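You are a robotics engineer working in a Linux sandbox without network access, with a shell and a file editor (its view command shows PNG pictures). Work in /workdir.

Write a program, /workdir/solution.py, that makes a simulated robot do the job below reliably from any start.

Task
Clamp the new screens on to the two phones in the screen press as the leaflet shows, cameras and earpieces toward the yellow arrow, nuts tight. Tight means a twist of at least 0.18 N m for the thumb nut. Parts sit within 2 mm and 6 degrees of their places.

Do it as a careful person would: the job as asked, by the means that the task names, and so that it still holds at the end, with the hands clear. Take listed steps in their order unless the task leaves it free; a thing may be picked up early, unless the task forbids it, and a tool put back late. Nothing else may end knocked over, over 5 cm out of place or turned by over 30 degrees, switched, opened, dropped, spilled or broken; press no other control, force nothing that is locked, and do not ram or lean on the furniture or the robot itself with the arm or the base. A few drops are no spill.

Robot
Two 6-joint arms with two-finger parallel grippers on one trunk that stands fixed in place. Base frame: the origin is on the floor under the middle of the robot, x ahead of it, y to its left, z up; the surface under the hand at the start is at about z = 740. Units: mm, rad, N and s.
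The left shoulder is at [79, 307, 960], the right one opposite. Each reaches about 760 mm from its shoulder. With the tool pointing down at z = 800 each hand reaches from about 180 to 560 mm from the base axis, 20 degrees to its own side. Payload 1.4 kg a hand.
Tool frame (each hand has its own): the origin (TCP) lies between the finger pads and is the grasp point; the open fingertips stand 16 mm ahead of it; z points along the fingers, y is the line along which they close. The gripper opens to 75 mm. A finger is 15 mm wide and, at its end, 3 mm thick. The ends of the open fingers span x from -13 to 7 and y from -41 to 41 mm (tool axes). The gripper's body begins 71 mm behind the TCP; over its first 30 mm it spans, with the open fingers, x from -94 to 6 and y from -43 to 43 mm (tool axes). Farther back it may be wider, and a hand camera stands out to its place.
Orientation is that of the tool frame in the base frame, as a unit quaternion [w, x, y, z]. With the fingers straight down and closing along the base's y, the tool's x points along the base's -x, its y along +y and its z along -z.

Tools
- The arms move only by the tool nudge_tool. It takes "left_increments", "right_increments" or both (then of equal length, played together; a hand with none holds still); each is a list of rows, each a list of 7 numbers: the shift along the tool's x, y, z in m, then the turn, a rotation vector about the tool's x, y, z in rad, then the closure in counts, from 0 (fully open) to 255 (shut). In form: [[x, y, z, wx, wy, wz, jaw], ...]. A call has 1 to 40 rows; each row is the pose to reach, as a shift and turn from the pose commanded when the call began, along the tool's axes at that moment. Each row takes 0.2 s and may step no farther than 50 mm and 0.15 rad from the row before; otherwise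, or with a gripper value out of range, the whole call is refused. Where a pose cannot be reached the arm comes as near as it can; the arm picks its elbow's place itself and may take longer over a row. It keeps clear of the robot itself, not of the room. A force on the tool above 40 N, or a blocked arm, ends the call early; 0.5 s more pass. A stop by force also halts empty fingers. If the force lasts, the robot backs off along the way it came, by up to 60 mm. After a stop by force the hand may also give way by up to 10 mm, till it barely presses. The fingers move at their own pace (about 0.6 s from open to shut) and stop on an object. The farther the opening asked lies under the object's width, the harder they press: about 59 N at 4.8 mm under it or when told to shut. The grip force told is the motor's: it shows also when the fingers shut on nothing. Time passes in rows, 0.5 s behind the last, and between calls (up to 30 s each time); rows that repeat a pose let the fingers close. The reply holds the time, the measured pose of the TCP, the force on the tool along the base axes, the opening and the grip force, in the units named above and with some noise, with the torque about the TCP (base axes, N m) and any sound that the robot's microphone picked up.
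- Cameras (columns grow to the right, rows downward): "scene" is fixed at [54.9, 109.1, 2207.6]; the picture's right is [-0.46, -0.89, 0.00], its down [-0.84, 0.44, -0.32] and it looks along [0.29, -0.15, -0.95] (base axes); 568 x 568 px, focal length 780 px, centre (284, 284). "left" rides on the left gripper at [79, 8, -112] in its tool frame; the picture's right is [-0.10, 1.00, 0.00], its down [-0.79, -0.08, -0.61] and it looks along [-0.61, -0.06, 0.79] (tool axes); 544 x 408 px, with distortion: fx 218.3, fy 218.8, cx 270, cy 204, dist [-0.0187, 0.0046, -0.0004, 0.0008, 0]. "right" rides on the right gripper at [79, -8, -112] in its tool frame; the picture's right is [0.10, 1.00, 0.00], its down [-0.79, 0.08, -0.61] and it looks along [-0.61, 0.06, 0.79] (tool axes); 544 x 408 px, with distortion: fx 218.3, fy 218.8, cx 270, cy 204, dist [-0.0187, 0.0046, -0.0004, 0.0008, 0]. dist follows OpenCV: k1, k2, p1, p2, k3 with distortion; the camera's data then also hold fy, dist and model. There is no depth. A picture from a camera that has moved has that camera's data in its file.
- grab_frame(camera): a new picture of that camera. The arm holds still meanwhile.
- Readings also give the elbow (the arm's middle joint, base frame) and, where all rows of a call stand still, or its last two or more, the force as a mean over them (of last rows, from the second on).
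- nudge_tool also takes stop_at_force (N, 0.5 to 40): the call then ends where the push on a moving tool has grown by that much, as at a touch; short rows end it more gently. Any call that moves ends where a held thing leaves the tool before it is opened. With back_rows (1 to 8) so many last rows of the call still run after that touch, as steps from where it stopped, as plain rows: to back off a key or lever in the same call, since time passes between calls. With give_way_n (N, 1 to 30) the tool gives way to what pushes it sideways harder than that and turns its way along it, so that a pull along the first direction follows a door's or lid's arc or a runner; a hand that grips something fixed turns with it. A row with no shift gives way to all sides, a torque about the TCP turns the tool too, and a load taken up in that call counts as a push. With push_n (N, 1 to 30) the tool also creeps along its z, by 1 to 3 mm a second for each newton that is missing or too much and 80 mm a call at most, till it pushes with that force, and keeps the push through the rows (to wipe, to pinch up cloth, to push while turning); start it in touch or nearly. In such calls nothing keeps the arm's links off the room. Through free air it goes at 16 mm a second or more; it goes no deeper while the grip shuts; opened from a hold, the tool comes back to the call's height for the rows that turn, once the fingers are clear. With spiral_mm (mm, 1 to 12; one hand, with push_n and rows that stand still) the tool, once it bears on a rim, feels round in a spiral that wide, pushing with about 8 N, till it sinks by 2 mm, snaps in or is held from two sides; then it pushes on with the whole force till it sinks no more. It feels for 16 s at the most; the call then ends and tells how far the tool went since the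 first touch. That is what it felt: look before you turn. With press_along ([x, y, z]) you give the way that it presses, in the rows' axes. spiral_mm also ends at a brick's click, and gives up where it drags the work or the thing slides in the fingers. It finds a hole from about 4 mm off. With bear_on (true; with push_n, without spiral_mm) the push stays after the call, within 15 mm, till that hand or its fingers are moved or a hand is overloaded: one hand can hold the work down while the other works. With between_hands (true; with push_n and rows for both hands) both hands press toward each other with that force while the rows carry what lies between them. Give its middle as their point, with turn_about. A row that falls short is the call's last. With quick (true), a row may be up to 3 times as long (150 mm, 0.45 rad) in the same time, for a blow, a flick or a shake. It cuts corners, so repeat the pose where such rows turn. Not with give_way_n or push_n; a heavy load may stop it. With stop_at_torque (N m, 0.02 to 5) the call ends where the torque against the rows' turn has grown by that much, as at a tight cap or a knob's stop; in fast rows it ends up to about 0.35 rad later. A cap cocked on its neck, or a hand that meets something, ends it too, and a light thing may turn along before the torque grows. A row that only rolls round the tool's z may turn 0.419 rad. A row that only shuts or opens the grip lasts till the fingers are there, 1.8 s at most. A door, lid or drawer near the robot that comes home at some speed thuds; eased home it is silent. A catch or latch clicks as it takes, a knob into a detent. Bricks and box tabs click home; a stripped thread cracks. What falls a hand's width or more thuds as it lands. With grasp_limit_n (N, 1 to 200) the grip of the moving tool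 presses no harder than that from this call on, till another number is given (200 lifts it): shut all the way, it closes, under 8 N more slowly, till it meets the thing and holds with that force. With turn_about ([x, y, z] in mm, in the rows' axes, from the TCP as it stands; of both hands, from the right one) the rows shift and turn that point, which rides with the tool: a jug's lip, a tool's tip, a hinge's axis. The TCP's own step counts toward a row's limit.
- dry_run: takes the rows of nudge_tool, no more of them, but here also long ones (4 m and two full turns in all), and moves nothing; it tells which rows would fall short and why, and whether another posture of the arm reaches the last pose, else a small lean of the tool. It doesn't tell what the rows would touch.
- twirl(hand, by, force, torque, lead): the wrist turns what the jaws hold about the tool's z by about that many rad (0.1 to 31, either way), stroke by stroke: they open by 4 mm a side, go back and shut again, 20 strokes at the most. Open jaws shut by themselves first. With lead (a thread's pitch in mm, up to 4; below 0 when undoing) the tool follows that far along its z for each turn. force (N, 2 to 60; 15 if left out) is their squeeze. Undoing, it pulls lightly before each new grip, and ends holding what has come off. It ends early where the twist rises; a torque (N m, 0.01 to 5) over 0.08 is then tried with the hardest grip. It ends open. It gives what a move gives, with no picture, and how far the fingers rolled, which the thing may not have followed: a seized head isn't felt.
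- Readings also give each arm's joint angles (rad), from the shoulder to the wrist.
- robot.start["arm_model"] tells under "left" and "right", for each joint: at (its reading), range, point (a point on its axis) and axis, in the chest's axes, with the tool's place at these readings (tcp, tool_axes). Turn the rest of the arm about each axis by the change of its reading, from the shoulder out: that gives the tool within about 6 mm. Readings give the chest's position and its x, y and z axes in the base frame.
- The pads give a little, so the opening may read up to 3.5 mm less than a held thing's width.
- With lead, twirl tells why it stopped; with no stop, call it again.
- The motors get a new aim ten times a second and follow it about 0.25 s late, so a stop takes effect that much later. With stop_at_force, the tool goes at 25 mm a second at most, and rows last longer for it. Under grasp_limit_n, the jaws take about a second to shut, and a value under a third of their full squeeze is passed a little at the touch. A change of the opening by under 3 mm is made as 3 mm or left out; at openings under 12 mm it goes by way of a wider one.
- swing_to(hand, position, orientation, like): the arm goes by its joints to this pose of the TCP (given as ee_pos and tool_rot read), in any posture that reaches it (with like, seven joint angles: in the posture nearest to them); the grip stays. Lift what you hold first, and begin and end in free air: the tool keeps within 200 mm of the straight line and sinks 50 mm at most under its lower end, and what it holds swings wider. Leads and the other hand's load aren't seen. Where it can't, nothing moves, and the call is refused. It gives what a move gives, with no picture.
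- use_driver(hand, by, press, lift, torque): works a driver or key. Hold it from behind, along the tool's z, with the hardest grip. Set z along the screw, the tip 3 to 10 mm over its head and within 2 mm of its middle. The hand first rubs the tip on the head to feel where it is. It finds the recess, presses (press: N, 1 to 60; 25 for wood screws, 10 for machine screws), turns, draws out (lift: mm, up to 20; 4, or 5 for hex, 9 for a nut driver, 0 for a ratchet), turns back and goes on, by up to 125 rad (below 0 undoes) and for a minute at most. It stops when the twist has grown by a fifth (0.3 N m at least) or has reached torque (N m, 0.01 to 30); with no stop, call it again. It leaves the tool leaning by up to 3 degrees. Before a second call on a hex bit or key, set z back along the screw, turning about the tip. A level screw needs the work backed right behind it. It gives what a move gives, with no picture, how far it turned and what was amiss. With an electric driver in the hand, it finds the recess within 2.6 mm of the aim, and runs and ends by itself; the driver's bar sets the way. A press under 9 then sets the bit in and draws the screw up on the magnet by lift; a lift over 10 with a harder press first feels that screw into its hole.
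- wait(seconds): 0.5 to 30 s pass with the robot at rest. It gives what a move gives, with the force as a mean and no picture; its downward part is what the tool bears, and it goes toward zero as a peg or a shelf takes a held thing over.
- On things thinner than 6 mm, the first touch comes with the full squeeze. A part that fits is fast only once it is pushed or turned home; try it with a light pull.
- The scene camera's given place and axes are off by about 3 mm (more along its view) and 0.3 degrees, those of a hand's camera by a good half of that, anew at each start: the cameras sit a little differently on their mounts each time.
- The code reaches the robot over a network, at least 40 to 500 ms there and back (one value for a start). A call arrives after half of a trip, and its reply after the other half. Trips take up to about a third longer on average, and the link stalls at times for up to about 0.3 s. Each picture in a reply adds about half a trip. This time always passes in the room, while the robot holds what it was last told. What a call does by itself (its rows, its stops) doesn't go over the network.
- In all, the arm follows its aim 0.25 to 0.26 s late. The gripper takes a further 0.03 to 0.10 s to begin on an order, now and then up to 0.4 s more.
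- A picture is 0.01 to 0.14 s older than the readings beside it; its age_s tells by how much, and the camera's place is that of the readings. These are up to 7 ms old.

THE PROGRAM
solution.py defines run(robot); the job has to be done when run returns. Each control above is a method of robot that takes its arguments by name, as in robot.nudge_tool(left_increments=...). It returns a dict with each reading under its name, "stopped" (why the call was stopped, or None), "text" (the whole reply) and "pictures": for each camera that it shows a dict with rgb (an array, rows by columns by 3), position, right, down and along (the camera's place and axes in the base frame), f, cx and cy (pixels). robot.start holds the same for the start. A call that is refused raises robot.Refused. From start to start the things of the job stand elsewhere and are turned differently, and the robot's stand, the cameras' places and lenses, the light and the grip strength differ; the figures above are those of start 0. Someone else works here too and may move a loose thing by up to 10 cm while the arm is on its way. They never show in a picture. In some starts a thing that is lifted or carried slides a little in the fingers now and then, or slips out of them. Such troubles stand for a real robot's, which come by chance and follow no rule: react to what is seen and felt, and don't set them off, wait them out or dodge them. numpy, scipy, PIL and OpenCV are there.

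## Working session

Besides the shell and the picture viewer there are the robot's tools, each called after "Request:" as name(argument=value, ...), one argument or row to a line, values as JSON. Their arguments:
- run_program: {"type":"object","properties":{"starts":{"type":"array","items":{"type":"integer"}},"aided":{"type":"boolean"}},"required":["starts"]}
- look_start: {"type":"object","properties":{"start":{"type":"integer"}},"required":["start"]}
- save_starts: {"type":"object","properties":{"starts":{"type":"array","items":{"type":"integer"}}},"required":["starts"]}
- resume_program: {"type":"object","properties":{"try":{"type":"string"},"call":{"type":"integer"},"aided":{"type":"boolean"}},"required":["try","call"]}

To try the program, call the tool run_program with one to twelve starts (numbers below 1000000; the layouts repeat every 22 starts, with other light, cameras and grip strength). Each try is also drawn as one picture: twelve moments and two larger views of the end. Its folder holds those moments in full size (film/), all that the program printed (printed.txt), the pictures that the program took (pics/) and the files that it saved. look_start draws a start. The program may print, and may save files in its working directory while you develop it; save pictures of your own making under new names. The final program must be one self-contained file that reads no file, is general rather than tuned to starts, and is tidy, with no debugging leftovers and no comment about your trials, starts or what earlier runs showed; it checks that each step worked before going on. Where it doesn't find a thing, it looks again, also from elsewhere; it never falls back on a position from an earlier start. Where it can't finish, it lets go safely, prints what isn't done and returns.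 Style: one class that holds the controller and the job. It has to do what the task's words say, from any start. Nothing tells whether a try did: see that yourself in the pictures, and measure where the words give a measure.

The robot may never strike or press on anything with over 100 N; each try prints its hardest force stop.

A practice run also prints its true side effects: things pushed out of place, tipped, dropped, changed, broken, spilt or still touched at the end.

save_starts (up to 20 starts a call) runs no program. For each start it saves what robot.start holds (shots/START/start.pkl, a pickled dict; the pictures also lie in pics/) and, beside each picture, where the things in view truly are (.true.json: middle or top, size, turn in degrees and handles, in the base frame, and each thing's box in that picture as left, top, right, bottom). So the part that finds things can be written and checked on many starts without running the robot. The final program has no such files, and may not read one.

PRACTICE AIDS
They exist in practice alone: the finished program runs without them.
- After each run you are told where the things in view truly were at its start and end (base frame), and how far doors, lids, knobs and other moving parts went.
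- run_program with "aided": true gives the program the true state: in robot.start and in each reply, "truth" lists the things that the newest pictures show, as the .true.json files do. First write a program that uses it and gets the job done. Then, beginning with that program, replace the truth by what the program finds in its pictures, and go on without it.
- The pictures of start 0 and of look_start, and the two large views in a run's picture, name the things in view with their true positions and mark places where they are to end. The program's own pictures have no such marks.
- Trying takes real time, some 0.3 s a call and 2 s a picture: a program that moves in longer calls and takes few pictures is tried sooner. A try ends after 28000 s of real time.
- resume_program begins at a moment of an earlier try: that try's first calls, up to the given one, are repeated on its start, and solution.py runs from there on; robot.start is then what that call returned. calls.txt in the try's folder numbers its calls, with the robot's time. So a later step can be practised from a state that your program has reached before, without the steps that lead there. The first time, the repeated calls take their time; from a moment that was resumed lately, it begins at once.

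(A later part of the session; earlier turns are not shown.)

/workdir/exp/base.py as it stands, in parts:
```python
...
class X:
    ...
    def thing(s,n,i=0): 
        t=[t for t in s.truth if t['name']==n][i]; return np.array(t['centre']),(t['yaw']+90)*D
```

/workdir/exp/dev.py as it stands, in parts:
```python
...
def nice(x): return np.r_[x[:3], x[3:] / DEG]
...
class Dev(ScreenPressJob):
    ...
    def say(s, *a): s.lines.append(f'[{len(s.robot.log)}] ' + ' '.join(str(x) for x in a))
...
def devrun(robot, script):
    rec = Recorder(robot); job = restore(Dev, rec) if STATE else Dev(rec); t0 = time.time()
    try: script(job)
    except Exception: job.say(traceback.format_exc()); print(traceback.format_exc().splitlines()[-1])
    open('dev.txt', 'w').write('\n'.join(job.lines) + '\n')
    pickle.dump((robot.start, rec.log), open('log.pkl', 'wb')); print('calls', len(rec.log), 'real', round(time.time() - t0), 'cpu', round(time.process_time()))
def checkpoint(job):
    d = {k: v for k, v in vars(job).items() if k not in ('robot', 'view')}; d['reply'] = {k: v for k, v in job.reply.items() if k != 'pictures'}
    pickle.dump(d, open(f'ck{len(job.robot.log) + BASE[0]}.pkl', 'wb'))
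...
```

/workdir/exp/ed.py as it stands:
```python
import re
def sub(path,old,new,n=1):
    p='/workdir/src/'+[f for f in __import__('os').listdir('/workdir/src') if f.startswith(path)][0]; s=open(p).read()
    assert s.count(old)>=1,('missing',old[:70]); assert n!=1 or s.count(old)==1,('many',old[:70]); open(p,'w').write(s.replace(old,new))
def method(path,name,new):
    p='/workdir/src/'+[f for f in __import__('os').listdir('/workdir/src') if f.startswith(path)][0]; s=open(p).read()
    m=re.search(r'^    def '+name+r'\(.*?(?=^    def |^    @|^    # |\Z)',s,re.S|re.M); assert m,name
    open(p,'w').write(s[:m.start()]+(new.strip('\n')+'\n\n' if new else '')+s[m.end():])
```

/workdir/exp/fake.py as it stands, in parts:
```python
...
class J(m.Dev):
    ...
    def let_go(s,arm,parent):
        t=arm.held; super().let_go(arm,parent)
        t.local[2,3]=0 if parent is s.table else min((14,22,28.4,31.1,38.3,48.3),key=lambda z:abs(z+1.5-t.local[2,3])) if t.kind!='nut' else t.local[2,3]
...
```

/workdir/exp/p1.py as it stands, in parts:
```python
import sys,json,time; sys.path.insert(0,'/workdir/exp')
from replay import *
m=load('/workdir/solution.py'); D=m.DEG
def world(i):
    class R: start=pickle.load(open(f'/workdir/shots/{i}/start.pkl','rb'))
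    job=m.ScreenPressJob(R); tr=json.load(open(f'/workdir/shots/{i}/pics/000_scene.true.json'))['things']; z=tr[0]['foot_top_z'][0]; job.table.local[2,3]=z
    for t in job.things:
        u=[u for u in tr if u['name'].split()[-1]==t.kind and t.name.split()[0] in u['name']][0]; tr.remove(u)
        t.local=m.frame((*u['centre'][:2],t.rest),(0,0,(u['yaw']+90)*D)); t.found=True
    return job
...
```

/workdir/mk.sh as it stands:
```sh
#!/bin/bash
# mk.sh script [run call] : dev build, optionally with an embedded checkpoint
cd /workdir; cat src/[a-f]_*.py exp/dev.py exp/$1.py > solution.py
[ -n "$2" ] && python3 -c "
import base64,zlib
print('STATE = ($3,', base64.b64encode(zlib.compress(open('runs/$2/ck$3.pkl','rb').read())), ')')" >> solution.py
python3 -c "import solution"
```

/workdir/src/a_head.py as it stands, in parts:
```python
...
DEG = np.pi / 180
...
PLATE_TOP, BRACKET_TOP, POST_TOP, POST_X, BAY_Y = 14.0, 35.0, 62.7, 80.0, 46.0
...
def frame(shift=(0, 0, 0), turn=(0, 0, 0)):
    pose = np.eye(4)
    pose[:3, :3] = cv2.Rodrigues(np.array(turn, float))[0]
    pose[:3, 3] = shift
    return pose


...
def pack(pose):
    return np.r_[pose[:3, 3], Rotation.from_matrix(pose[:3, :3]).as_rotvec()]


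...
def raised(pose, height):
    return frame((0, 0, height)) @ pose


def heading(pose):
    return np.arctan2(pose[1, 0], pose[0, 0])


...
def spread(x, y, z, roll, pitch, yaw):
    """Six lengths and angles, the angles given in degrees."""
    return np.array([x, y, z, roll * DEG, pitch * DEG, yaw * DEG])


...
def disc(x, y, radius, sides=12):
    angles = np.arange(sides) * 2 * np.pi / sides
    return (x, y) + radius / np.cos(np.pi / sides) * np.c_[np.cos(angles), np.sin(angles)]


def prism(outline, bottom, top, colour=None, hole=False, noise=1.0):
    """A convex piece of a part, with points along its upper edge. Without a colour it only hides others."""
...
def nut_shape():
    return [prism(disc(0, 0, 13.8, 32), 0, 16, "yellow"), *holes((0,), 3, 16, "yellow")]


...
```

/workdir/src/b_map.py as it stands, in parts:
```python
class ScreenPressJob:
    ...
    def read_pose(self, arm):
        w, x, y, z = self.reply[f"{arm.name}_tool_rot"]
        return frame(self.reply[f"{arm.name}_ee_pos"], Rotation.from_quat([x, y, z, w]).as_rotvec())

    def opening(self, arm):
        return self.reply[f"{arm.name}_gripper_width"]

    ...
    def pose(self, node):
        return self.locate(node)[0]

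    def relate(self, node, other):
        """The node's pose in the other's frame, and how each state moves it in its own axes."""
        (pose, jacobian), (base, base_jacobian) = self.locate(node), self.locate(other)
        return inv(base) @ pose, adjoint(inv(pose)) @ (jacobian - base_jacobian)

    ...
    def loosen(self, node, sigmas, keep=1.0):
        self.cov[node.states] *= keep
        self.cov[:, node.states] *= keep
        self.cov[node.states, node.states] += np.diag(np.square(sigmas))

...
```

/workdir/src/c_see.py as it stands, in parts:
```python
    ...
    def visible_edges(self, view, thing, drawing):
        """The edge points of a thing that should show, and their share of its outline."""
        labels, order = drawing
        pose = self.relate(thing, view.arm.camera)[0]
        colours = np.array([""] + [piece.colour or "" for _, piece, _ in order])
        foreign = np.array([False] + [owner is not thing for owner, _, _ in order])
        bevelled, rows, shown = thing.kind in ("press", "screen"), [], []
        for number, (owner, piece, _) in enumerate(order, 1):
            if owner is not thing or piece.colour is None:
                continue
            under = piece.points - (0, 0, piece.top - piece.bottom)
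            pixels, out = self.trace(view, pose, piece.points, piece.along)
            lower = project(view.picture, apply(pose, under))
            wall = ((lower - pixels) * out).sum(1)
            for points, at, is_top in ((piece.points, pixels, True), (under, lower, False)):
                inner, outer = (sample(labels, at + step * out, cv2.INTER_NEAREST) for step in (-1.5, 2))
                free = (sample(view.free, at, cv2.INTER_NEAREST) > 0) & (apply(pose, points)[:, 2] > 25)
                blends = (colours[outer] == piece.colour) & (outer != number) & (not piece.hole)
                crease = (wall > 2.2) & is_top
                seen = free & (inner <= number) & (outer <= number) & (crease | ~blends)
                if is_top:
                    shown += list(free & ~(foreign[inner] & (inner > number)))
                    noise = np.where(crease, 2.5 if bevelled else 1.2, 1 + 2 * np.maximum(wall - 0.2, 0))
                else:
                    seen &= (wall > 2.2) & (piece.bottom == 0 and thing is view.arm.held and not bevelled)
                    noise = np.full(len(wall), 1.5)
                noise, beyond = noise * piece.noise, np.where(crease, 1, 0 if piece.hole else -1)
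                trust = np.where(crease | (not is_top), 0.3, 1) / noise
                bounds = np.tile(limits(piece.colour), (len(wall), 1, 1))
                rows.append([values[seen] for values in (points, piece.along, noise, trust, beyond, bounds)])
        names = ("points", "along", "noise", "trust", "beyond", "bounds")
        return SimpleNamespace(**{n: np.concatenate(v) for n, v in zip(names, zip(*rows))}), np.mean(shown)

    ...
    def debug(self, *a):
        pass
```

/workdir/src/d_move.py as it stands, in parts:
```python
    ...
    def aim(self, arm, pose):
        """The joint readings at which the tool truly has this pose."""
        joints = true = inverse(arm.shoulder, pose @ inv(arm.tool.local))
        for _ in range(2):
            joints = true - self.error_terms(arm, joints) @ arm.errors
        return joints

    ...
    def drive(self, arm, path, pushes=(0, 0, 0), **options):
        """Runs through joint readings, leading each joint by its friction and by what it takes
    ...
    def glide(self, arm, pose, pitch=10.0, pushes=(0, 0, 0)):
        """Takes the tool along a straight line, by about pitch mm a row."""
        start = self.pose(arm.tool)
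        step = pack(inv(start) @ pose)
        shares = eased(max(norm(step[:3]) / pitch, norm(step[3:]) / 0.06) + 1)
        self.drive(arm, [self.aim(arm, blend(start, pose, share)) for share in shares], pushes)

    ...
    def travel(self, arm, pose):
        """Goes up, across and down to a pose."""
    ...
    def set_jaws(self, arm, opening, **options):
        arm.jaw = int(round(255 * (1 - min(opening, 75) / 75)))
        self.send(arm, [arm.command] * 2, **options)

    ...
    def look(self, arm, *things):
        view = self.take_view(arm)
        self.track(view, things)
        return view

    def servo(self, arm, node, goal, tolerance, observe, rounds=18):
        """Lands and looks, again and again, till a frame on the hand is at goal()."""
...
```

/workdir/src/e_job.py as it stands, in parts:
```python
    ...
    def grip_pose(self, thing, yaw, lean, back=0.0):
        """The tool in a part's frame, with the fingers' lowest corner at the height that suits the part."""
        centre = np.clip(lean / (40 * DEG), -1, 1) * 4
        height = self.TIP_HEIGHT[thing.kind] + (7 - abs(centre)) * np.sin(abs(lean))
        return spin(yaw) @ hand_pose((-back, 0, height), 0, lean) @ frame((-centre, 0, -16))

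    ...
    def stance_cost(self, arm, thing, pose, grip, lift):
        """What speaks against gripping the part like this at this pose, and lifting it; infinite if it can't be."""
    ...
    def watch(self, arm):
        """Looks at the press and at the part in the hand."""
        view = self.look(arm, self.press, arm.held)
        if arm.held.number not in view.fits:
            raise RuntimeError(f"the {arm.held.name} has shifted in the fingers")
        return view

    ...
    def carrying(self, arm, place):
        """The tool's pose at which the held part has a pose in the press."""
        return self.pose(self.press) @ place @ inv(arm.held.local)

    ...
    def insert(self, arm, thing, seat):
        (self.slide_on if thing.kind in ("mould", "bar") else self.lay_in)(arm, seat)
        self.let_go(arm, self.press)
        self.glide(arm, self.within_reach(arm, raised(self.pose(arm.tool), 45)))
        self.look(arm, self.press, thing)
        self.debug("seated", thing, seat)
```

Request:
resume_program(
  try="020_start0",
  call=266,
)

```text
start 0: the program ran to its end; ended at 576 s after 39 calls; force stops 0; side effects: sp nut3 is still touched; picture: runs/021_start0/film.png
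truly, at the start (base frame, mm): screen press middle [492.0, -148.0, 771.0], turned -97.0 degrees; blue phone mould middle [515.0, 20.0, 751.0], turned -92.0 degrees; screenless blue phone middle [349.0, 159.0, 754.0], turned -87.0 degrees; black phone screen middle [501.0, 168.0, 752.0], turned -87.0 degrees; pressure pad middle [340.0, 21.0, 744.0], turned -85.0 degrees; pressure bar middle [278.0, -133.0, 745.0], turned 0.0 degrees; red phone mould middle [524.0, -315.0, 751.0], turned -98.0 degrees; screenless red phone middle [429.0, -431.0, 754.0], turned -102.0 degrees; white phone screen middle [578.0, -463.0, 752.0], turned -102.0 degrees; pressure pad middle [341.0, -296.0, 744.0], turned -81.0 degrees; pressure bar middle [333.0, -136.0, 745.0], turned -3.0 degrees; thumb nut middle [665.0, 45.0, 748.0], turned -115.0 degrees; thumb nut middle [646.0, -8.0, 748.0], turned -46.0 degrees; thumb nut middle [664.0, -205.0, 748.0], turned 51.0 degrees; thumb nut middle [657.0, -312.0, 748.0], turned 178.0 degrees; return box right front ear middle [368.0, 414.0, 742.0], turned to 0.0 degrees (shut 90.0, open 0.0)
truly, at the end (base frame, mm): screen press middle [492.0, -148.0, 771.0], turned -97.0 degrees; blue phone mould middle [496.0, -103.0, 765.0], turned -97.0 degrees; screenless blue phone middle [497.0, -102.0, 765.0], turned -97.0 degrees; black phone screen middle [497.0, -103.0, 770.0], turned -97.0 degrees; pressure pad middle [497.0, -103.0, 775.0], turned -97.0 degrees; pressure bar middle [497.0, -103.0, 783.0], turned -97.0 degrees; red phone mould middle [486.0, -195.0, 765.0], turned -97.0 degrees; pressure pad middle [486.0, -195.0, 775.0], turned -97.0 degrees; pressure bar middle [486.0, -194.0, 783.0], turned -97.0 degrees; thumb nut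 middle [665.0, 45.0, 748.0], turned -115.0 degrees; thumb nut middle [646.0, -8.0, 748.0], turned -46.0 degrees; thumb nut middle [664.0, -205.0, 748.0], turned 51.0 degrees; thumb nut middle [407.0, -185.0, 802.0], turned 170.0 degrees; return box right front ear middle [368.0, 414.0, 742.0], turned to 0.0 degrees (shut 90.0, open 0.0); return box inner wall middle [330.0, 547.0, 742.0], turned to 0.0 degrees (shut 90.0, open 0.0); green cable box middle [384.0, 315.0, 752.0], turned -95.0 degrees
truly, parts that move: return box right front ear turns from 90 (shut) to 0 (open) degrees: 0 at the start, 0 to 0 on the way, 0 at the end; return box inner wall turns from 90 (shut) to 0 (open) degrees: 0 at the start, 0 to 0 on the way, 0 at the end
RuntimeError: the nut has shifted in the fingers
calls 39 real 55 cpu 3
```

```bash
cd /workdir && grep -v "^  \|drive" runs/021_start0/dev.txt | cut -c1-200 | tail -45; python3 exp/replay.py 021_start0 8 20 33 39 --zoom
```

```text
[16]       see nut:0.77/0 
[16]    servo tool [ 2.2  0.6  1.1 -0.1  0.2  0.1] 1.4
[18]       see nut:0.88/0 
[18]    servo tool [-1.1 -0.  -0.6 -0.2 -0.3 -0.4] 0.7
[19]    jaws 0 26.9 21.3
[20]       see nut:0.77/0 [ -4.1  -0.3  19.7  -0.8 149.6   0.5]
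[23]       see pre:0.87/0 nut:0.62/0 bar:0.97/2 redmou:0.88/0 bar:0.89/1 blumou:1.00/0 pad:0.85/0 [ -4.1  -0.3  19.7  -0.8 149.6   0.6]
[25]       see pre:0.91/0 nut:0.58/0 bar:1.00/1 redmou:0.84/0 bar:0.91/0 blumou:1.00/0 pad:0.87/0 [ -4.   -0.3  19.6  -0.7 149.6   0.7]
[25]    servo nut [-1.5  1.2 -1.  -0.3  0.3  0.1] 2.1
[27]       see pre:0.92/0 nut:0.58/0 bar:0.97/0 redmou:0.87/0 bar:0.97/0 blumou:1.00/0 pad:0.89/0 [ -3.9  -0.3  19.6  -0.7 149.6   0.7]
[27]    servo nut [-0.7  0.5 -1.4 -0.3  0.4  0.1] 1.0
[29]       see pre:0.97/0 nut:0.58/0 bar:0.94/0 redmou:0.86/0 bar:0.92/0 blumou:1.00/0 pad:0.85/0 [ -3.8  -0.3  19.6  -0.7 149.6   0.8]
[29] SUNK nut [-0.3  0.5  0.7 -0.2  0.1  0.3] F [array([0.1, 0.8, 1.5]), array([2.9, 1.2, 0.6])]
[29] right_elbow: [142.1, -265.1, 1215.0]
right joints allow a turn about the tool's z of: [1.571, -2.618]
chest position: [-0.0, 0.2, 959.8]
chest axes: [[1.0, 0.0, 0.0], [0.0, 1.0, 0.0], [0.0, 0.0, 1.0]]
[31]       see pre:0.97/0 nut:0.58/0 bar:0.94/0 redmou:0.91/0 bar:0.94/0 blumou:1.00/0 pad:0.88/0 [ -3.8  -0.3  19.5  -0.7 149.6   0.9]
[31] SUNK nut [ 0.1  0.2 -2.6  0.  -0.   0.1] F [array([0.3, 0.3, 1.7]), array([3.5, 1.1, 0.8])]
[31] right_elbow: [144.1, -263.9, 1214.1]
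right joints allow a turn about the tool's z of: [1.571, -2.618]
chest position: [-0.0, 0.2, 959.8]
chest axes: [[1.0, 0.0, 0.0], [0.0, 1.0, 0.0], [0.0, 0.0, 1.0]]
[33]       see pre:1.00/0 nut:0.58/0 bar:0.97/0 redmou:0.91/0 bar:0.92/0 blumou:1.00/0 pad:0.93/0 [ -3.7  -0.3  19.5  -0.7 149.6   0.9]
[33] SUNK nut [ 0.8  0.  -4.8  0.   0.  -0. ] F [array([0.3, 0.2, 1.2]), array([ 2.3,  1.1, -0.3])]
[33] right_elbow: [146.1, -264.2, 1214.0]
right joints allow a turn about the tool's z of: [1.571, -2.618]
chest position: [-0.0, 0.2, 959.8]
chest axes: [[1.0, 0.0, 0.0], [0.0, 1.0, 0.0], [0.0, 0.0, 1.0]]
[35]       see pre:0.86/0 nut:0.58/0 bar:0.91/0 redmou:0.90/0 bar:0.91/0 pad:0.69/0 pad:1.00/0 [ -3.5  -0.3  19.5  -0.7 149.7   0.9]
[35] SUNK nut [ 0.  -0.4 -8.3 -0.  -0.  -0.1] F [array([ 0.7, -0.1,  0.4]), array([2.7, 1.4, 0.7])]
[35] elbow: [148.0, -263.0, 1212.8]
right joints allow a turn about the tool's z of: [1.571, -2.618]
chest position: [0.1, 0.2, 959.8]
chest axes: [[1.0, 0.0, -0.0001], [0.0, 1.0, 0.0], [0.0001, 0.0, 1.0]]
[37]       see pre:0.94/0 nut:0.58/0 bar:0.88/0 redmou:0.90/0 bar:0.97/0 blumou:1.00/0 pad:0.86/0 [ -3.4  -0.3  19.6  -0.6 149.7   1. ]
[37] SUNK nut [-0.  -0.5 -8.3 -0.  -0.1 -0. ] F [array([-2.5,  0.2,  4.4]), array([3.3, 1.3, 0.8])]
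[37] lbow: [148.0, -263.0, 1212.8]
right joints allow a turn about the tool's z of: [1.571, -2.618]
chest position: [-0.1, 0.2, 959.8]
chest axes: [[1.0, 0.0, 0.0001], [0.0, 1.0, 0.0], [-0.0001, 0.0, 1.0]]
[39]       see pre:0.94/0 bar:0.87/0 redmou:0.91/0 bar:0.97/0 pad:0.85/0 pad:1.00/0 [ -3.4  -0.3  19.6  -0.6 149.7   1. ]
[39] Traceback (most recent call last):
RuntimeError: the nut has shifted in the fingers

end RuntimeError('the nut has shifted in the fingers')
```

View /workdir/v/a.png

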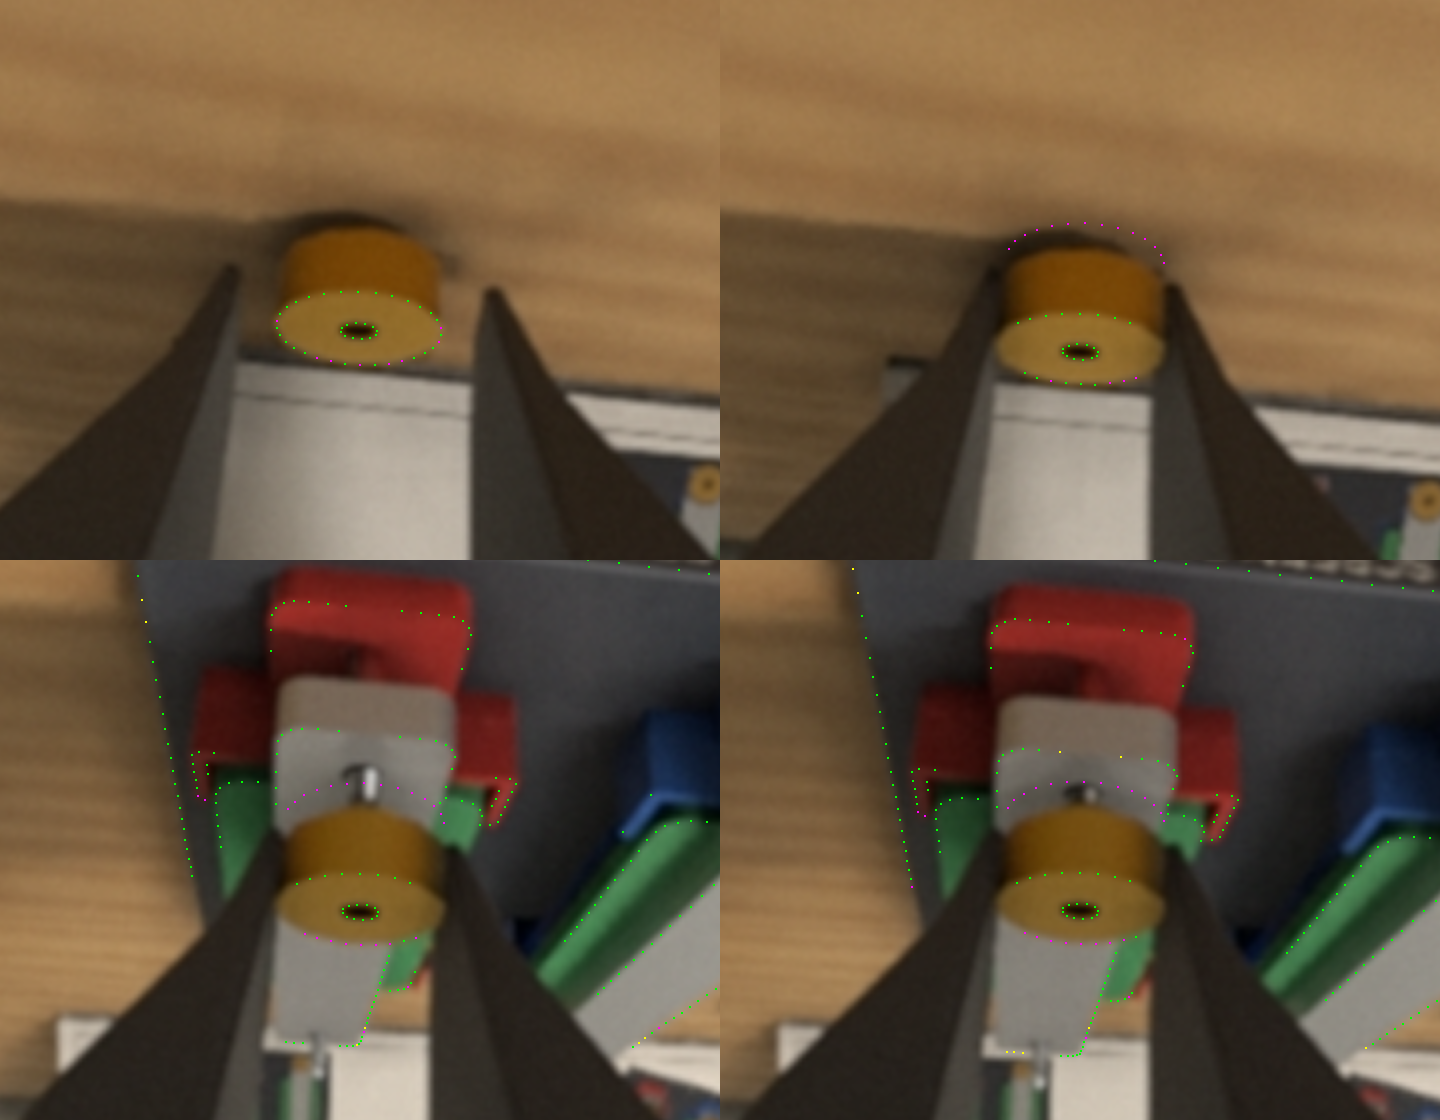

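```bash
cd /workdir && ls runs/021_start0/; tail -2 runs/021_start0/calls.txt; cat > /tmp/e.py <<'EOF'
import sys; sys.path.insert(0,'/workdir/exp')
from ed import *
sub('a_','prism(disc(0, 0, 13.8, 32), 0, 16, "yellow")','prism(disc(0, 0, 13.8, 32), 4, 16, "yellow")')
sub('c_','''seen &= (wall > 2.2) & (piece.bottom == 0 and thing is view.arm.held and not bevelled)''','''seen &= (wall > 2.2) & (piece is thing.pieces[0] and afloat and not bevelled)''')
sub('c_','''        bevelled, rows, shown = thing.kind in ("press", "screen"), [], []
''','''        bevelled, afloat = thing.kind in ("press", "screen"), thing is view.arm.held or thing.kind == "nut"
        rows, shown = [], []
''')
EOF
python3 /tmp/e.py; cat > src/f_nut.py <<'EOF'
    # Running the nuts down.

    def plan_strokes(self, nut, pose):
        """The arm and lean that turn a nut at this pose farthest in one stroke, and the yaws of that stroke."""
        best = SimpleNamespace(merit=0.4, arm=None)
        for arm, lean in itertools.product(self.arms, np.arange(0, 46, 5) * DEG):
            away = pose[:3, 3] - arm.shoulder
            yaws = np.arctan2(away[1], away[0]) - heading(pose) + np.arange(110, -111, -5) * DEG
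            costs = [self.stance_cost(arm, nut, pose, self.grip_pose(nut, yaw, lean), 10) for yaw in yaws]
            for usable, run in itertools.groupby(zip(costs, yaws), lambda pair: pair[0] < 12):
                run = [yaw for _, yaw in run]
                if usable and run[0] - run[-1] - lean > best.merit:
                    best = SimpleNamespace(merit=run[0] - run[-1] - lean, arm=arm, lean=lean, first=run[0], last=run[-1])
        if best.arm is None:
            raise RuntimeError("neither arm can turn the nut")
        return best

EOF
./mk.sh x1; cat > exp/p2.py <<'EOF'
from p1 import *
for i in range(22):
    job=world(i); z=14; out=[]; t0=time.time()
    for pair in (job.moulds, job.phones, job.screens, job.pads, job.bars, job.nuts[:2], job.nuts[2:]):
        for t,y in zip(pair,(46,-46)):
            t.parent=job.press; t.local=m.frame((0 if t.kind!='nut' else 80 if t in job.nuts[:2] else -80,y,z))
        if t.kind!='nut': z+=t.size[2]
    for t in job.nuts:
        try: p=job.plan_strokes(t,job.pose(t)); out.append(f"{job.pose(t)[:2,3].round()} {p.arm.name[0]}{p.lean/D:.0f} {p.first/D:.0f}..{p.last/D:.0f}".ljust(32))
        except RuntimeError: out.append('NONE'.ljust(32))
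    print(f'{i:2}',''.join(out),f'{time.time()-t0:.0f}s')
EOF
python3 exp/p2.py
```

```text
calls.txt
ck266.pkl
ck293.pkl
dev.txt
film
film.png
log.pkl
pics
printed.txt
solution.py
304 575.9 s nudge_tool
305 576.2 s grab_frame
 0 [ 577. -112.] r35 92..-38       [ 566. -203.] r20 98..-62       [418. -93.] r0 147..-73         [ 407. -184.] r0 135..-85        5s
 1 [ 492. -203.] r0 141..-79       [ 464. -290.] r0 129..-91       [ 340. -154.] r0 156..-64       [ 312. -241.] r0 141..-79        6s
 2 [ 494. -101.] r5 139..-81       [ 488. -192.] r0 128..-92       [334. -90.] r0 151..-69         [ 328. -181.] r0 138..-82        8s
 3 [ 539. -172.] r10 137..-83      [ 520. -262.] r0 127..-93       [ 382. -138.] r0 149..-71       [ 363. -228.] r0 135..-85        6s
 4 [ 556. -158.] r20 107..-53      [ 539. -248.] r5 127..-93       [ 399. -128.] r0 148..-72       [ 382. -218.] r0 135..-85        6s
 5 [ 582. -157.] r35 97..-43       [ 563. -247.] r10 123..-87      [ 425. -123.] r0 148..-72       [ 406. -213.] r0 136..-84        5s
 6 [386. -76.] r0 62..-158         [477. -89.] r0 55..-165         [ 363. -235.] r0 40..-180       [ 454. -248.] r0 36..-184        7s
 7 [483. -89.] r5 145..-75         [ 469. -180.] r0 135..-85       [325. -64.] r0 161..-59         [ 311. -155.] r0 149..-71        8s
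 8 [ 574. -120.] r30 99..-31       [ 550. -209.] r10 135..-85      [420. -79.] r0 157..-63         [ 396. -168.] r0 146..-74        6s
 9 [ 538. -113.] r15 120..-50      [ 515. -202.] r0 136..-84       [383. -74.] r0 159..-61         [ 360. -163.] r0 148..-72        7s
10 [ 576. -146.] r30 96..-44       [ 562. -237.] r10 121..-89      [ 418. -121.] r0 146..-74       [ 404. -212.] r0 133..-87        5s
11 [503. -33.] r20 113..-47        [ 499. -125.] r5 134..-86       [343. -27.] r0 156..-64         [ 339. -119.] r0 145..-75        8s
12 [ 480. -146.] r0 143..-77       [ 460. -236.] r0 132..-88       [ 324. -110.] r0 159..-61       [ 304. -200.] r0 145..-75        8s
13 [495. -68.] r10 147..-73        [ 481. -159.] r0 138..-82       [337. -43.] r0 162..-58         [ 323. -134.] r0 151..-69        9s
14 [571. -98.] r35 98..-32         [ 554. -188.] r10 129..-81      [414. -68.] r0 154..-66         [ 397. -158.] r0 144..-76        6s
15 [555.  -3.] r45 91..-29         [555. -95.] r30 92..-48         [395.  -3.] r0 152..-68         [395. -95.] r0 141..-79          7s
16 [497.  98.] l5 80..-140         [505.   6.] l35 37..-113        [337.  84.] l0 67..-153         [345.  -8.] r0 151..-69          9s
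17 [592. -62.] r40 85..-25         [ 583. -153.] r35 92..-48       [433. -45.] r0 150..-70         [ 424. -136.] r0 140..-80        6s
18 [ 520. -182.] r5 134..-86       [ 504. -272.] r0 124..-96       [ 362. -154.] r0 146..-74       [ 346. -244.] r0 131..-89        7s
19 [539. -42.] r30 96..-34         [ 534. -134.] r10 132..-88      [380. -34.] r0 153..-67         [ 375. -126.] r0 142..-78        7s
20 [522.  20.] l35 29..-111        [538. -70.] r35 91..-59         [364.  -8.] r0 144..-76         [380. -98.] r0 132..-88          8s
21 [584. -68.] r45 90..-30         [ 575. -159.] r30 91..-49       [425. -51.] r0 150..-70         [ 416. -142.] r0 140..-80        6s
```

```bash
cd /workdir && cat > exp/x4.py <<'EOF'
def state(job, arm, tag):
    r = job.reply; lag = pack(arm.command @ inv(job.read_pose(arm)))[5]
    job.say(tag, f'lag {lag*1e3:.0f}', 'M', r[arm.name + '_moment'], 'F', r[arm.name + '_wrist_force'], 'grip', job.opening(arm), r[arm.name + '_grasp_force'], r['stopped'], [l for l in r['text'].splitlines() if 'sound' in l or 'hear' in l])
    return lag
def script(job):
    arm = job.arms[0]; t = arm.held
    for n in job.nuts: n.pieces = nut_shape()
    seat = frame((-80, -46, 48.3), (0, 0, heading(job.relate(t, job.press)[0])))
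    mouth = raised(seat, POST_TOP - seat[2, 3])
    job.watch(arm)
    for h in (-4, -10):
        job.glide(arm, job.carrying(arm, raised(mouth, h)), 1.3)
        job.watch(arm); job.debug("sunk", t, mouth)
    job.let_go(arm, job.press)
    job.look(arm, job.press, t); job.debug("seated", t, seat)
    job.glide(arm, raised(job.pose(arm.tool), 30))
    job.look(arm, job.press, t); job.debug("seated", t, seat)
    checkpoint(job)
    def place(): return job.pose(job.press) @ frame((-80, -46, t.local[2, 3]))
    p = job.plan_strokes(t, place())
    def tool(yaw): return place() @ job.grip_pose(t, yaw, p.lean)
    job.travel(arm, raised(tool(p.first), 25)); job.look(arm, job.press, t)
    job.servo(arm, arm.tool, lambda: tool(p.first), spread(2, 1.5, 1.5, 2, 2, 5), lambda: job.look(arm, job.press, t))
    for k in range(16):
        job.set_jaws(arm, 0, grasp_limit_n=12); state(job, arm, 'closed')
        for part in np.linspace(p.first, p.last, 33)[1:].reshape(4, 8):
            job.drive(arm, [job.aim(arm, tool(y)) for y in part], (0, 0, -1.5)); lag = state(job, arm, 'turn')
            if abs(lag) > 0.04: break
        job.set_jaws(arm, 42); state(job, arm, 'open')
        job.loosen(t, spread(0.3, 0.3, 0.7, 0.5, 0.5, 1)); job.look(arm, job.press, t); job.debug("seated", t, seat); job.say('off', nice(pack(inv(tool(part[-1])) @ job.pose(arm.tool))))
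        job.drive(arm, [job.aim(arm, tool(y)) for y in np.linspace(part[-1], p.first, 30)])
        job.look(arm, job.press, t); job.debug("seated", t, seat); job.say('off', nice(pack(inv(tool(p.first)) @ job.pose(arm.tool))))
        checkpoint(job)
        if abs(lag) > 0.04: break
def run(robot): devrun(robot, script)
EOF
./mk.sh x4 021_start0 293
```

```text
(no output)
```

Request:
resume_program(
  try="021_start0",
  call=293,
)

```text
start 0: the program ran to its end; ended at 875 s after 136 calls; force stops 0; side effects: sp bar1 is still touched; picture: runs/022_start0/film.png
truly, at the start (base frame, mm): screen press middle [492.0, -148.0, 771.0], turned -97.0 degrees; blue phone mould middle [515.0, 20.0, 751.0], turned -92.0 degrees; screenless blue phone middle [349.0, 159.0, 754.0], turned -87.0 degrees; black phone screen middle [501.0, 168.0, 752.0], turned -87.0 degrees; pressure pad middle [340.0, 21.0, 744.0], turned -85.0 degrees; pressure bar middle [278.0, -133.0, 745.0], turned 0.0 degrees; red phone mould middle [524.0, -315.0, 751.0], turned -98.0 degrees; screenless red phone middle [429.0, -431.0, 754.0], turned -102.0 degrees; white phone screen middle [578.0, -463.0, 752.0], turned -102.0 degrees; pressure pad middle [341.0, -296.0, 744.0], turned -81.0 degrees; pressure bar middle [333.0, -136.0, 745.0], turned -3.0 degrees; thumb nut middle [665.0, 45.0, 748.0], turned -115.0 degrees; thumb nut middle [646.0, -8.0, 748.0], turned -46.0 degrees; thumb nut middle [664.0, -205.0, 748.0], turned 51.0 degrees; thumb nut middle [657.0, -312.0, 748.0], turned 178.0 degrees; return box right front ear middle [368.0, 414.0, 742.0], turned to 0.0 degrees (shut 90.0, open 0.0)
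truly, at the end (base frame, mm): screen press middle [492.0, -148.0, 771.0], turned -97.0 degrees; blue phone mould middle [496.0, -103.0, 765.0], turned -97.0 degrees; screenless blue phone middle [497.0, -102.0, 765.0], turned -97.0 degrees; black phone screen middle [497.0, -103.0, 770.0], turned -97.0 degrees; pressure pad middle [497.0, -103.0, 775.0], turned -97.0 degrees; pressure bar middle [497.0, -103.0, 783.0], turned -97.0 degrees; red phone mould middle [486.0, -195.0, 765.0], turned -97.0 degrees; pressure pad middle [487.0, -195.0, 775.0], turned -97.0 degrees; pressure bar middle [486.0, -194.0, 789.0], turned -97.0 degrees; thumb nut middle [665.0, 45.0, 748.0], turned -115.0 degrees; thumb nut middle [646.0, -8.0, 748.0], turned -46.0 degrees; thumb nut middle [664.0, -205.0, 748.0], turned 51.0 degrees; thumb nut middle [407.0, -185.0, 794.0], turned -7.0 degrees; return box right front ear middle [368.0, 414.0, 742.0], turned to 0.0 degrees (shut 90.0, open 0.0); return box inner wall middle [330.0, 547.0, 742.0], turned to 0.0 degrees (shut 90.0, open 0.0); green cable box middle [384.0, 315.0, 752.0], turned -95.0 degrees
truly, parts that move: return box right front ear turns from 90 (shut) to 0 (open) degrees: 0 at the start, 0 to 0 on the way, 0 at the end; return box inner wall turns from 90 (shut) to 0 (open) degrees: 0 at the start, 0 to 0 on the way, 0 at the end; return box wall top turns from 90 (shut) to 0 (open) degrees: -0 at the start, -0 to -0 on the way, -0 at the end
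RuntimeError: stopped in row 7 (right hand): the held thing left the tool; the commanded pose is now the measured one
calls 136 real 413 cpu 7
```

```bash
cd /workdir && grep -v "^  \|drive\| see \|jaws" runs/022_start0/dev.txt | sed 's/F \[array.*//; s/None \[\]//; s/  */ /g' | cut -c1-130 | head -190; python3 exp/replay.py 022_start0 7 9 30 134 --zoom --raw
```

```text
[3] SUNK nut [ 0.8 0.1 -3.5 0. 0.1 0.1] 
[5] SUNK nut [ 1.8 -0.2 -9.2 -0. -0.3 -0.1] 
[7] SEATED nut [ 1.8 -0.2 5.2 0. -0.3 -0.1] 
[9] SEATED nut [ 1.9 -0.2 4.8 0. -0.7 -0.1] 
[13] servo tool [-1.3 -3.1 -1.2 0.1 0.3 -0.5] 2.1
[15] servo tool [ 0.2 -1.2 -0.5 0.3 -0.1 -0.1] 0.8
[16] closed lag 3 M [-0.07, 0.1, -0.01] F [0.7, 0.5, 1.0] grip 26.9 15.2 
[17] turn lag -15 M [0.04, -0.07, 0.05] F [-3.0, -1.6, 0.6] grip 26.9 13.4 
[18] turn lag -12 M [-0.07, 0.03, 0.05] F [-3.2, -0.7, 1.5] grip 26.9 13.8 
[19] turn lag -18 M [0.03, -0.07, 0.05] F [3.2, 1.4, -1.4] grip 26.9 13.9 
[20] turn lag -10 M [-0.05, 0.13, 0.08] F [4.5, 1.0, 1.1] grip 26.9 13.9 
[21] open lag -10 M [0.0, 0.02, 0.06] F [3.9, 0.9, -0.9] grip 41.7 0.0 
[22] SEATED nut [ 0.2 0.4 5.6 -0.1 -0.3 -0.1] 
[22] off [ 0.5 -0. 2.7 -0.1 0.2 -0.4]
[24] SEATED nut [ 0.1 0.2 5.4 0.1 -0. -0.1] 
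[24] off [-0.6 0.8 0.4 0. -0.2 0.3]
[25] closed lag 7 M [-0.04, 0.12, -0.05] F [3.7, 1.9, 0.7] grip 27.3 15.3 
[26] turn lag -17 M [0.06, 0.06, 0.12] F [1.4, 0.3, 1.0] grip 26.9 14.2 
[27] turn lag -17 M [-0.07, 0.1, 0.04] F [-2.8, -0.4, 1.9] grip 26.9 14.5 
[28] turn lag -10 M [-0.07, 0.09, 0.05] F [4.6, 2.0, 0.4] grip 26.9 14.6 
[29] turn lag -8 M [-0.02, -0.04, 0.05] F [3.6, 1.1, -0.1] grip 26.9 13.0 
[30] open lag -8 M [-0.02, 0.03, 0.02] F [3.1, 2.0, -1.3] grip 42.1 0.1 
[31] SEATED nut [ 0.1 0.3 5. -0.1 0. -0.1] 
[31] off [-1.1 -2.4 2.9 0.1 0.2 -0.2]
[33] SEATED nut [ 0.1 0.2 4.8 -0. 0.2 -0.1] 
[33] off [-0.1 0.1 0.5 0.1 -0.1 0.1]
[34] closed lag 1 M [-0.07, 0.03, -0.04] F [1.4, 1.3, -0.6] grip 27.3 15.1 
[35] turn lag -17 M [-0.02, -0.04, 0.09] F [-3.2, 0.2, 2.5] grip 27.3 15.2 
[36] turn lag -15 M [-0.05, -0.09, 0.04] F [-2.9, -1.3, 2.2] grip 27.3 15.4 
[37] turn lag -12 M [-0.01, -0.09, 0.06] F [2.1, 1.6, 1.5] grip 27.3 14.9 
[38] turn lag -14 M [-0.1, 0.04, 0.04] F [4.0, 1.3, 0.1] grip 27.3 14.5 
[39] open lag -5 M [0.05, -0.01, 0.05] F [1.9, -0.3, -0.6] grip 42.1 0.0 
[40] SEATED nut [ 0.1 0.3 4.4 -0.1 0.1 -0.1] 
[40] off [ 1. 0.4 0.7 -0.2 0.3 -0.2]
[42] SEATED nut [ 0.1 0.2 4.3 0.2 0.2 -0.1] 
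[42] off [-1.3 -0.3 1.9 0.3 -0.4 0.5]
[43] closed lag 4 M [0.01, 0.06, 0.0] F [3.6, 1.8, -0.1] grip 26.9 15.7 
[44] turn lag -16 M [0.01, 0.08, 0.12] F [-0.1, -0.5, 0.3] grip 26.9 15.6 
[45] turn lag -17 M [0.05, 0.11, 0.12] F [-0.1, -1.1, 0.3] grip 26.9 14.7 
[46] turn lag -12 M [-0.12, 0.11, 0.07] F [4.7, 0.7, 0.0] grip 26.9 15.1 
[47] turn lag -8 M [-0.14, -0.02, 0.08] F [5.8, 0.6, -0.1] grip 26.9 14.7 
[48] open lag -5 M [-0.03, 0.05, 0.06] F [3.5, 1.3, -1.3] grip 41.7 0.1 
[49] SEATED nut [ 0.2 0.4 3.9 -0. 0.1 -0.1] 
[49] off [-1.2 0.2 1.9 0.1 0. -0.1]
[51] SEATED nut [ 0.1 0.2 3.6 0.1 0.2 -0.1] 
[51] off [-0.2 -1.3 0.6 0.1 -0.1 -0.2]
[52] closed lag 3 M [-0.08, 0.1, -0.04] F [-0.4, -0.4, -0.4] grip 26.9 15.2 
[53] turn lag -12 M [-0.09, 0.0, 0.13] F [1.3, 0.8, 1.8] grip 26.9 14.2 
[54] turn lag -11 M [-0.05, -0.02, 0.02] F [-4.0, -1.1, 1.3] grip 26.9 13.5 
[55] turn lag -19 M [-0.09, 0.13, 0.03] F [4.0, 0.1, 0.8] grip 26.9 13.9 
[56] turn lag -10 M [-0.06, 0.18, 0.07] F [4.2, 0.9, 1.6] grip 26.9 14.0 
[57] open lag -5 M [0.06, 0.05, 0.04] F [1.7, 1.2, 0.5] grip 41.7 0.0 
[58] SEATED nut [ 0.2 0.4 3.3 -0.1 0.2 -0.1] 
[58] off [ 0.5 0.1 0.8 -0.1 0.2 -0.3]
[60] SEATED nut [ 0.2 0.3 3.1 0.1 0.4 -0. ] 
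[60] off [-1.3 -1.5 0.4 0.2 -0.5 0.1]
[61] closed lag 3 M [0.05, -0.01, 0.02] F [1.3, 1.2, -1.1] grip 27.3 15.0 
[62] turn lag -19 M [-0.04, -0.13, 0.03] F [-6.4, -1.8, 1.5] grip 27.3 15.4 
[63] turn lag -14 M [-0.08, -0.09, 0.07] F [-4.8, 0.5, 1.1] grip 27.3 14.9 
[64] turn lag -15 M [0.11, -0.11, 0.07] F [1.3, 1.0, -0.3] grip 26.9 14.5 
[65] turn lag -8 M [-0.07, 0.14, 0.06] F [3.9, 0.6, -0.2] grip 26.9 14.1 
[66] open lag -7 M [0.0, 0.01, 0.03] F [3.6, 0.8, -1.3] grip 42.1 0.1 
[67] SEATED nut [ 0.2 0.4 2.8 -0.2 0.1 0. ] 
[67] off [-1.4 0.2 1.6 0. 0.2 -0. ]
[69] SEATED nut [ 0.1 0.3 2.6 -0.1 0.3 0. ] 
[69] off [ 0.6 -1.5 0.6 -0.1 -0.1 0. ]
[70] closed lag 1 M [-0.07, 0.12, 0.0] F [4.1, 1.4, -0.7] grip 27.7 8.8 
[71] turn lag -11 M [-0.05, -0.11, 0.03] F [-4.0, -1.5, -1.3] grip 27.7 8.6 
[72] turn lag -13 M [-0.07, -0.1, 0.06] F [-5.3, -1.8, -0.1] grip 27.7 8.9 
[73] turn lag -15 M [-0.05, -0.1, 0.07] F [3.2, 1.1, 1.2] grip 27.7 8.3 
[74] turn lag -11 M [-0.05, 0.11, 0.06] F [2.9, 0.8, -0.1] grip 27.7 9.3 
[75] open lag -11 M [0.03, 0.05, 0.05] F [2.9, 0.7, -0.6] grip 42.5 0.1 
[76] SEATED nut [ 0.2 0.4 2.2 -0.4 0.1 -0. ] 
[76] off [ 0.4 -1.2 2.7 0.1 0.1 -0.4]
[78] SEATED nut [ 0.2 0.3 2. -0.3 0.1 0. ] 
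[78] off [-2. -2.3 1.4 0.3 -0.4 -0. ]
[79] closed lag 4 M [-0.17, 0.09, -0.06] F [1.8, 1.1, 0.3] grip 26.9 16.1 
[80] turn lag -18 M [-0.06, 0.08, 0.07] F [-3.8, 0.4, 1.0] grip 26.9 14.9 
[81] turn lag -13 M [0.07, -0.03, 0.1] F [-5.0, -1.5, 0.0] grip 26.9 14.9 
[82] turn lag -19 M [0.08, -0.17, 0.06] F [3.7, 1.3, -0.2] grip 26.9 15.1 
[83] turn lag -10 M [-0.09, 0.21, 0.09] F [7.3, 1.9, -0.2] grip 26.9 14.1 
[84] open lag -8 M [-0.03, 0.08, 0.02] F [4.1, 0.2, -0.1] grip 41.7 0.0 
[85] SEATED nut [ 0.1 0.4 1.5 -0.4 -0.1 0. ] 
[85] off [-2. 0.1 2. -0.1 -0.2 -0.2]
[87] SEATED nut [ 0. 0.2 1.2 -0.2 0.2 0. ] 
[87] off [-0.6 -2.5 1.1 0.2 -0.4 -0.1]
[88] closed lag 2 M [-0.11, 0.05, -0.05] F [0.1, 0.5, -0.4] grip 26.9 11.9 
[89] turn lag -14 M [0.01, 0.03, 0.05] F [-3.7, -1.2, 1.4] grip 26.9 10.7 
[90] turn lag -15 M [0.02, -0.09, 0.07] F [1.5, -0.7, 1.0] grip 26.9 10.6 
[91] turn lag -15 M [0.12, -0.08, 0.07] F [4.7, 1.7, -0.7] grip 26.9 11.0 
[92] turn lag -5 M [-0.1, -0.06, 0.12] F [5.3, 1.1, 0.4] grip 26.9 10.9 
[93] open lag -5 M [-0.03, -0.02, 0.09] F [3.6, 0.6, -0.9] grip 41.7 0.0 
[94] SEATED nut [-0. 0.3 0.6 -0.2 0.1 0.8] 
[94] off [-1.3 0.1 1.7 0.3 0.1 0.1]
[96] SEATED nut [-0.1 0.3 0.5 0.1 0.3 0.3] 
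[96] off [-0.2 -1.6 0.3 -0. -0. -0.1]
[97] closed lag -1 M [-0.06, 0.11, -0.04] F [2.7, 1.8, -0.6] grip 27.3 14.8 
[98] turn lag -9 M [0.02, -0.06, 0.1] F [-5.4, -2.7, 0.9] grip 27.3 15.0 
[99] turn lag -17 M [-0.16, -0.14, 0.08] F [-7.4, -2.4, 2.9] grip 27.3 14.9 
[100] turn lag -16 M [-0.14, 0.07, 0.01] F [4.4, 2.0, 0.7] grip 26.9 14.4 
[101] turn lag -11 M [0.06, -0.08, 0.04] F [2.0, -1.0, 0.5] grip 26.9 13.4 
[102] open lag -11 M [0.01, 0.09, 0.03] F [3.0, -0.3, -0.6] grip 41.7 0.0 
[103] SEATED nut [ 0.1 0.3 0.1 -0.1 0.3 0.3] 
[103] off [-1.3 -1.1 2.2 0.1 -0.1 -0.4]
[105] SEATED nut [0. 0.3 0.1 0.1 0.3 0.1] 
[105] off [-0.4 -1.9 0.8 0.2 -0.5 -0.1]
[106] closed lag 5 M [-0.09, 0.05, -0.05] F [2.5, 1.4, -0.4] grip 27.7 9.5 
[107] turn lag -11 M [-0.03, -0.13, 0.1] F [-5.2, -0.7, 1.3] grip 27.7 8.9 
[108] turn lag -13 M [-0.06, -0.06, 0.08] F [-5.0, -0.1, 0.3] grip 27.3 8.8 
[109] turn lag -16 M [0.08, -0.06, 0.07] F [1.6, 0.0, -0.3] grip 27.3 8.4 
[110] turn lag -8 M [-0.05, -0.21, 0.01] F [3.1, 0.8, 0.7] grip 27.3 7.4 
[111] open lag -8 M [0.03, 0.02, 0.04] F [2.5, 0.2, -0.9] grip 42.1 0.0 
[112] SEATED nut [ 0. 0.4 -0.5 0.1 0.2 0.1] 
[112] off [-1. 0.1 2. -0.1 0.2 -0. ]
[114] SEATED nut [-0.2 0.4 -0.4 0.2 0.3 0.1] 
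[114] off [-0.1 -2.1 -0.1 0. -0.3 -0. ]
[115] closed lag 4 M [0.01, -0.08, -0.01] F [0.2, 0.3, -0.2] grip 27.3 14.3 
[116] turn lag -19 M [0.1, -0.17, 0.12] F [-7.1, -3.5, 0.9] grip 27.3 14.3 
[117] turn lag -18 M [-0.05, -0.05, 0.04] F [-4.5, -1.7, 1.5] grip 27.3 14.3 
[118] turn lag -20 M [0.06, -0.05, 0.12] F [4.3, 1.3, 1.5] grip 26.9 11.2 
[119] turn lag -17 M [0.0, -0.08, 0.15] F [3.4, -0.9, 0.3] grip 26.9 12.0 
[120] open lag -13 M [0.0, 0.05, 0.08] F [3.5, -0.4, -0.3] grip 41.7 0.0 
[121] SEATED nut [-0.1 0.4 -0.9 0.1 0.2 0.1] 
[121] off [-1.8 -1.2 2.6 0.2 0.1 -0.4]
[123] SEATED nut [-0.2 0.3 -1. 0.3 0.2 -0.1] 
[123] off [ 0.1 -1.6 -0.5 0.1 -0.3 0.2]
[124] closed lag 6 M [0.13, -0.04, -0.03] F [1.5, 0.7, 0.5] grip 26.9 15.0 
[125] turn lag -22 M [-0.01, 0.18, 0.11] F [-2.2, -2.4, 2.1] grip 26.9 13.7 
[126] turn lag -22 M [-0.06, 0.05, 0.12] F [-1.7, 0.2, 0.2] grip 26.9 13.5 
[127] turn lag -26 M [0.01, -0.04, 0.09] F [3.1, 1.1, -0.5] grip 27.3 10.8 
[128] turn lag -24 M [-0.02, -0.03, 0.16] F [2.6, 0.1, 0.3] grip 26.9 9.3 
[129] open lag -13 M [0.02, 0.07, 0.08] F [2.4, 0.9, -0.7] grip 42.1 0.0 
[130] SEATED nut [-0. 0.4 -1.3 0.2 0.1 -0.1] 
[130] off [-1.2 -3.1 1.8 0.4 0.1 -0.4]
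[132] SEATED nut [-0. 0.4 -1.4 0.2 0.2 -0. ] 
[132] off [ 0.4 -0.9 0.8 0.3 -0.3 0.3]
[133] closed lag 4 M [-0.07, 0.06, -0.02] F [2.0, 0.6, -0.3] grip 26.9 16.1 
[134] turn lag -17 M [0.03, -0.11, 0.12] F [-6.8, -2.7, 2.4] grip 27.3 11.7 
[135] turn lag -12 M [0.12, 0.03, 0.03] F [-3.3, -1.2, 0.9] grip 25.7 8.9 
[136] Traceback (most recent call last):
RuntimeError: stopped in row 7 (right hand): the held thing left the tool; the commanded pose is now the measured one
```

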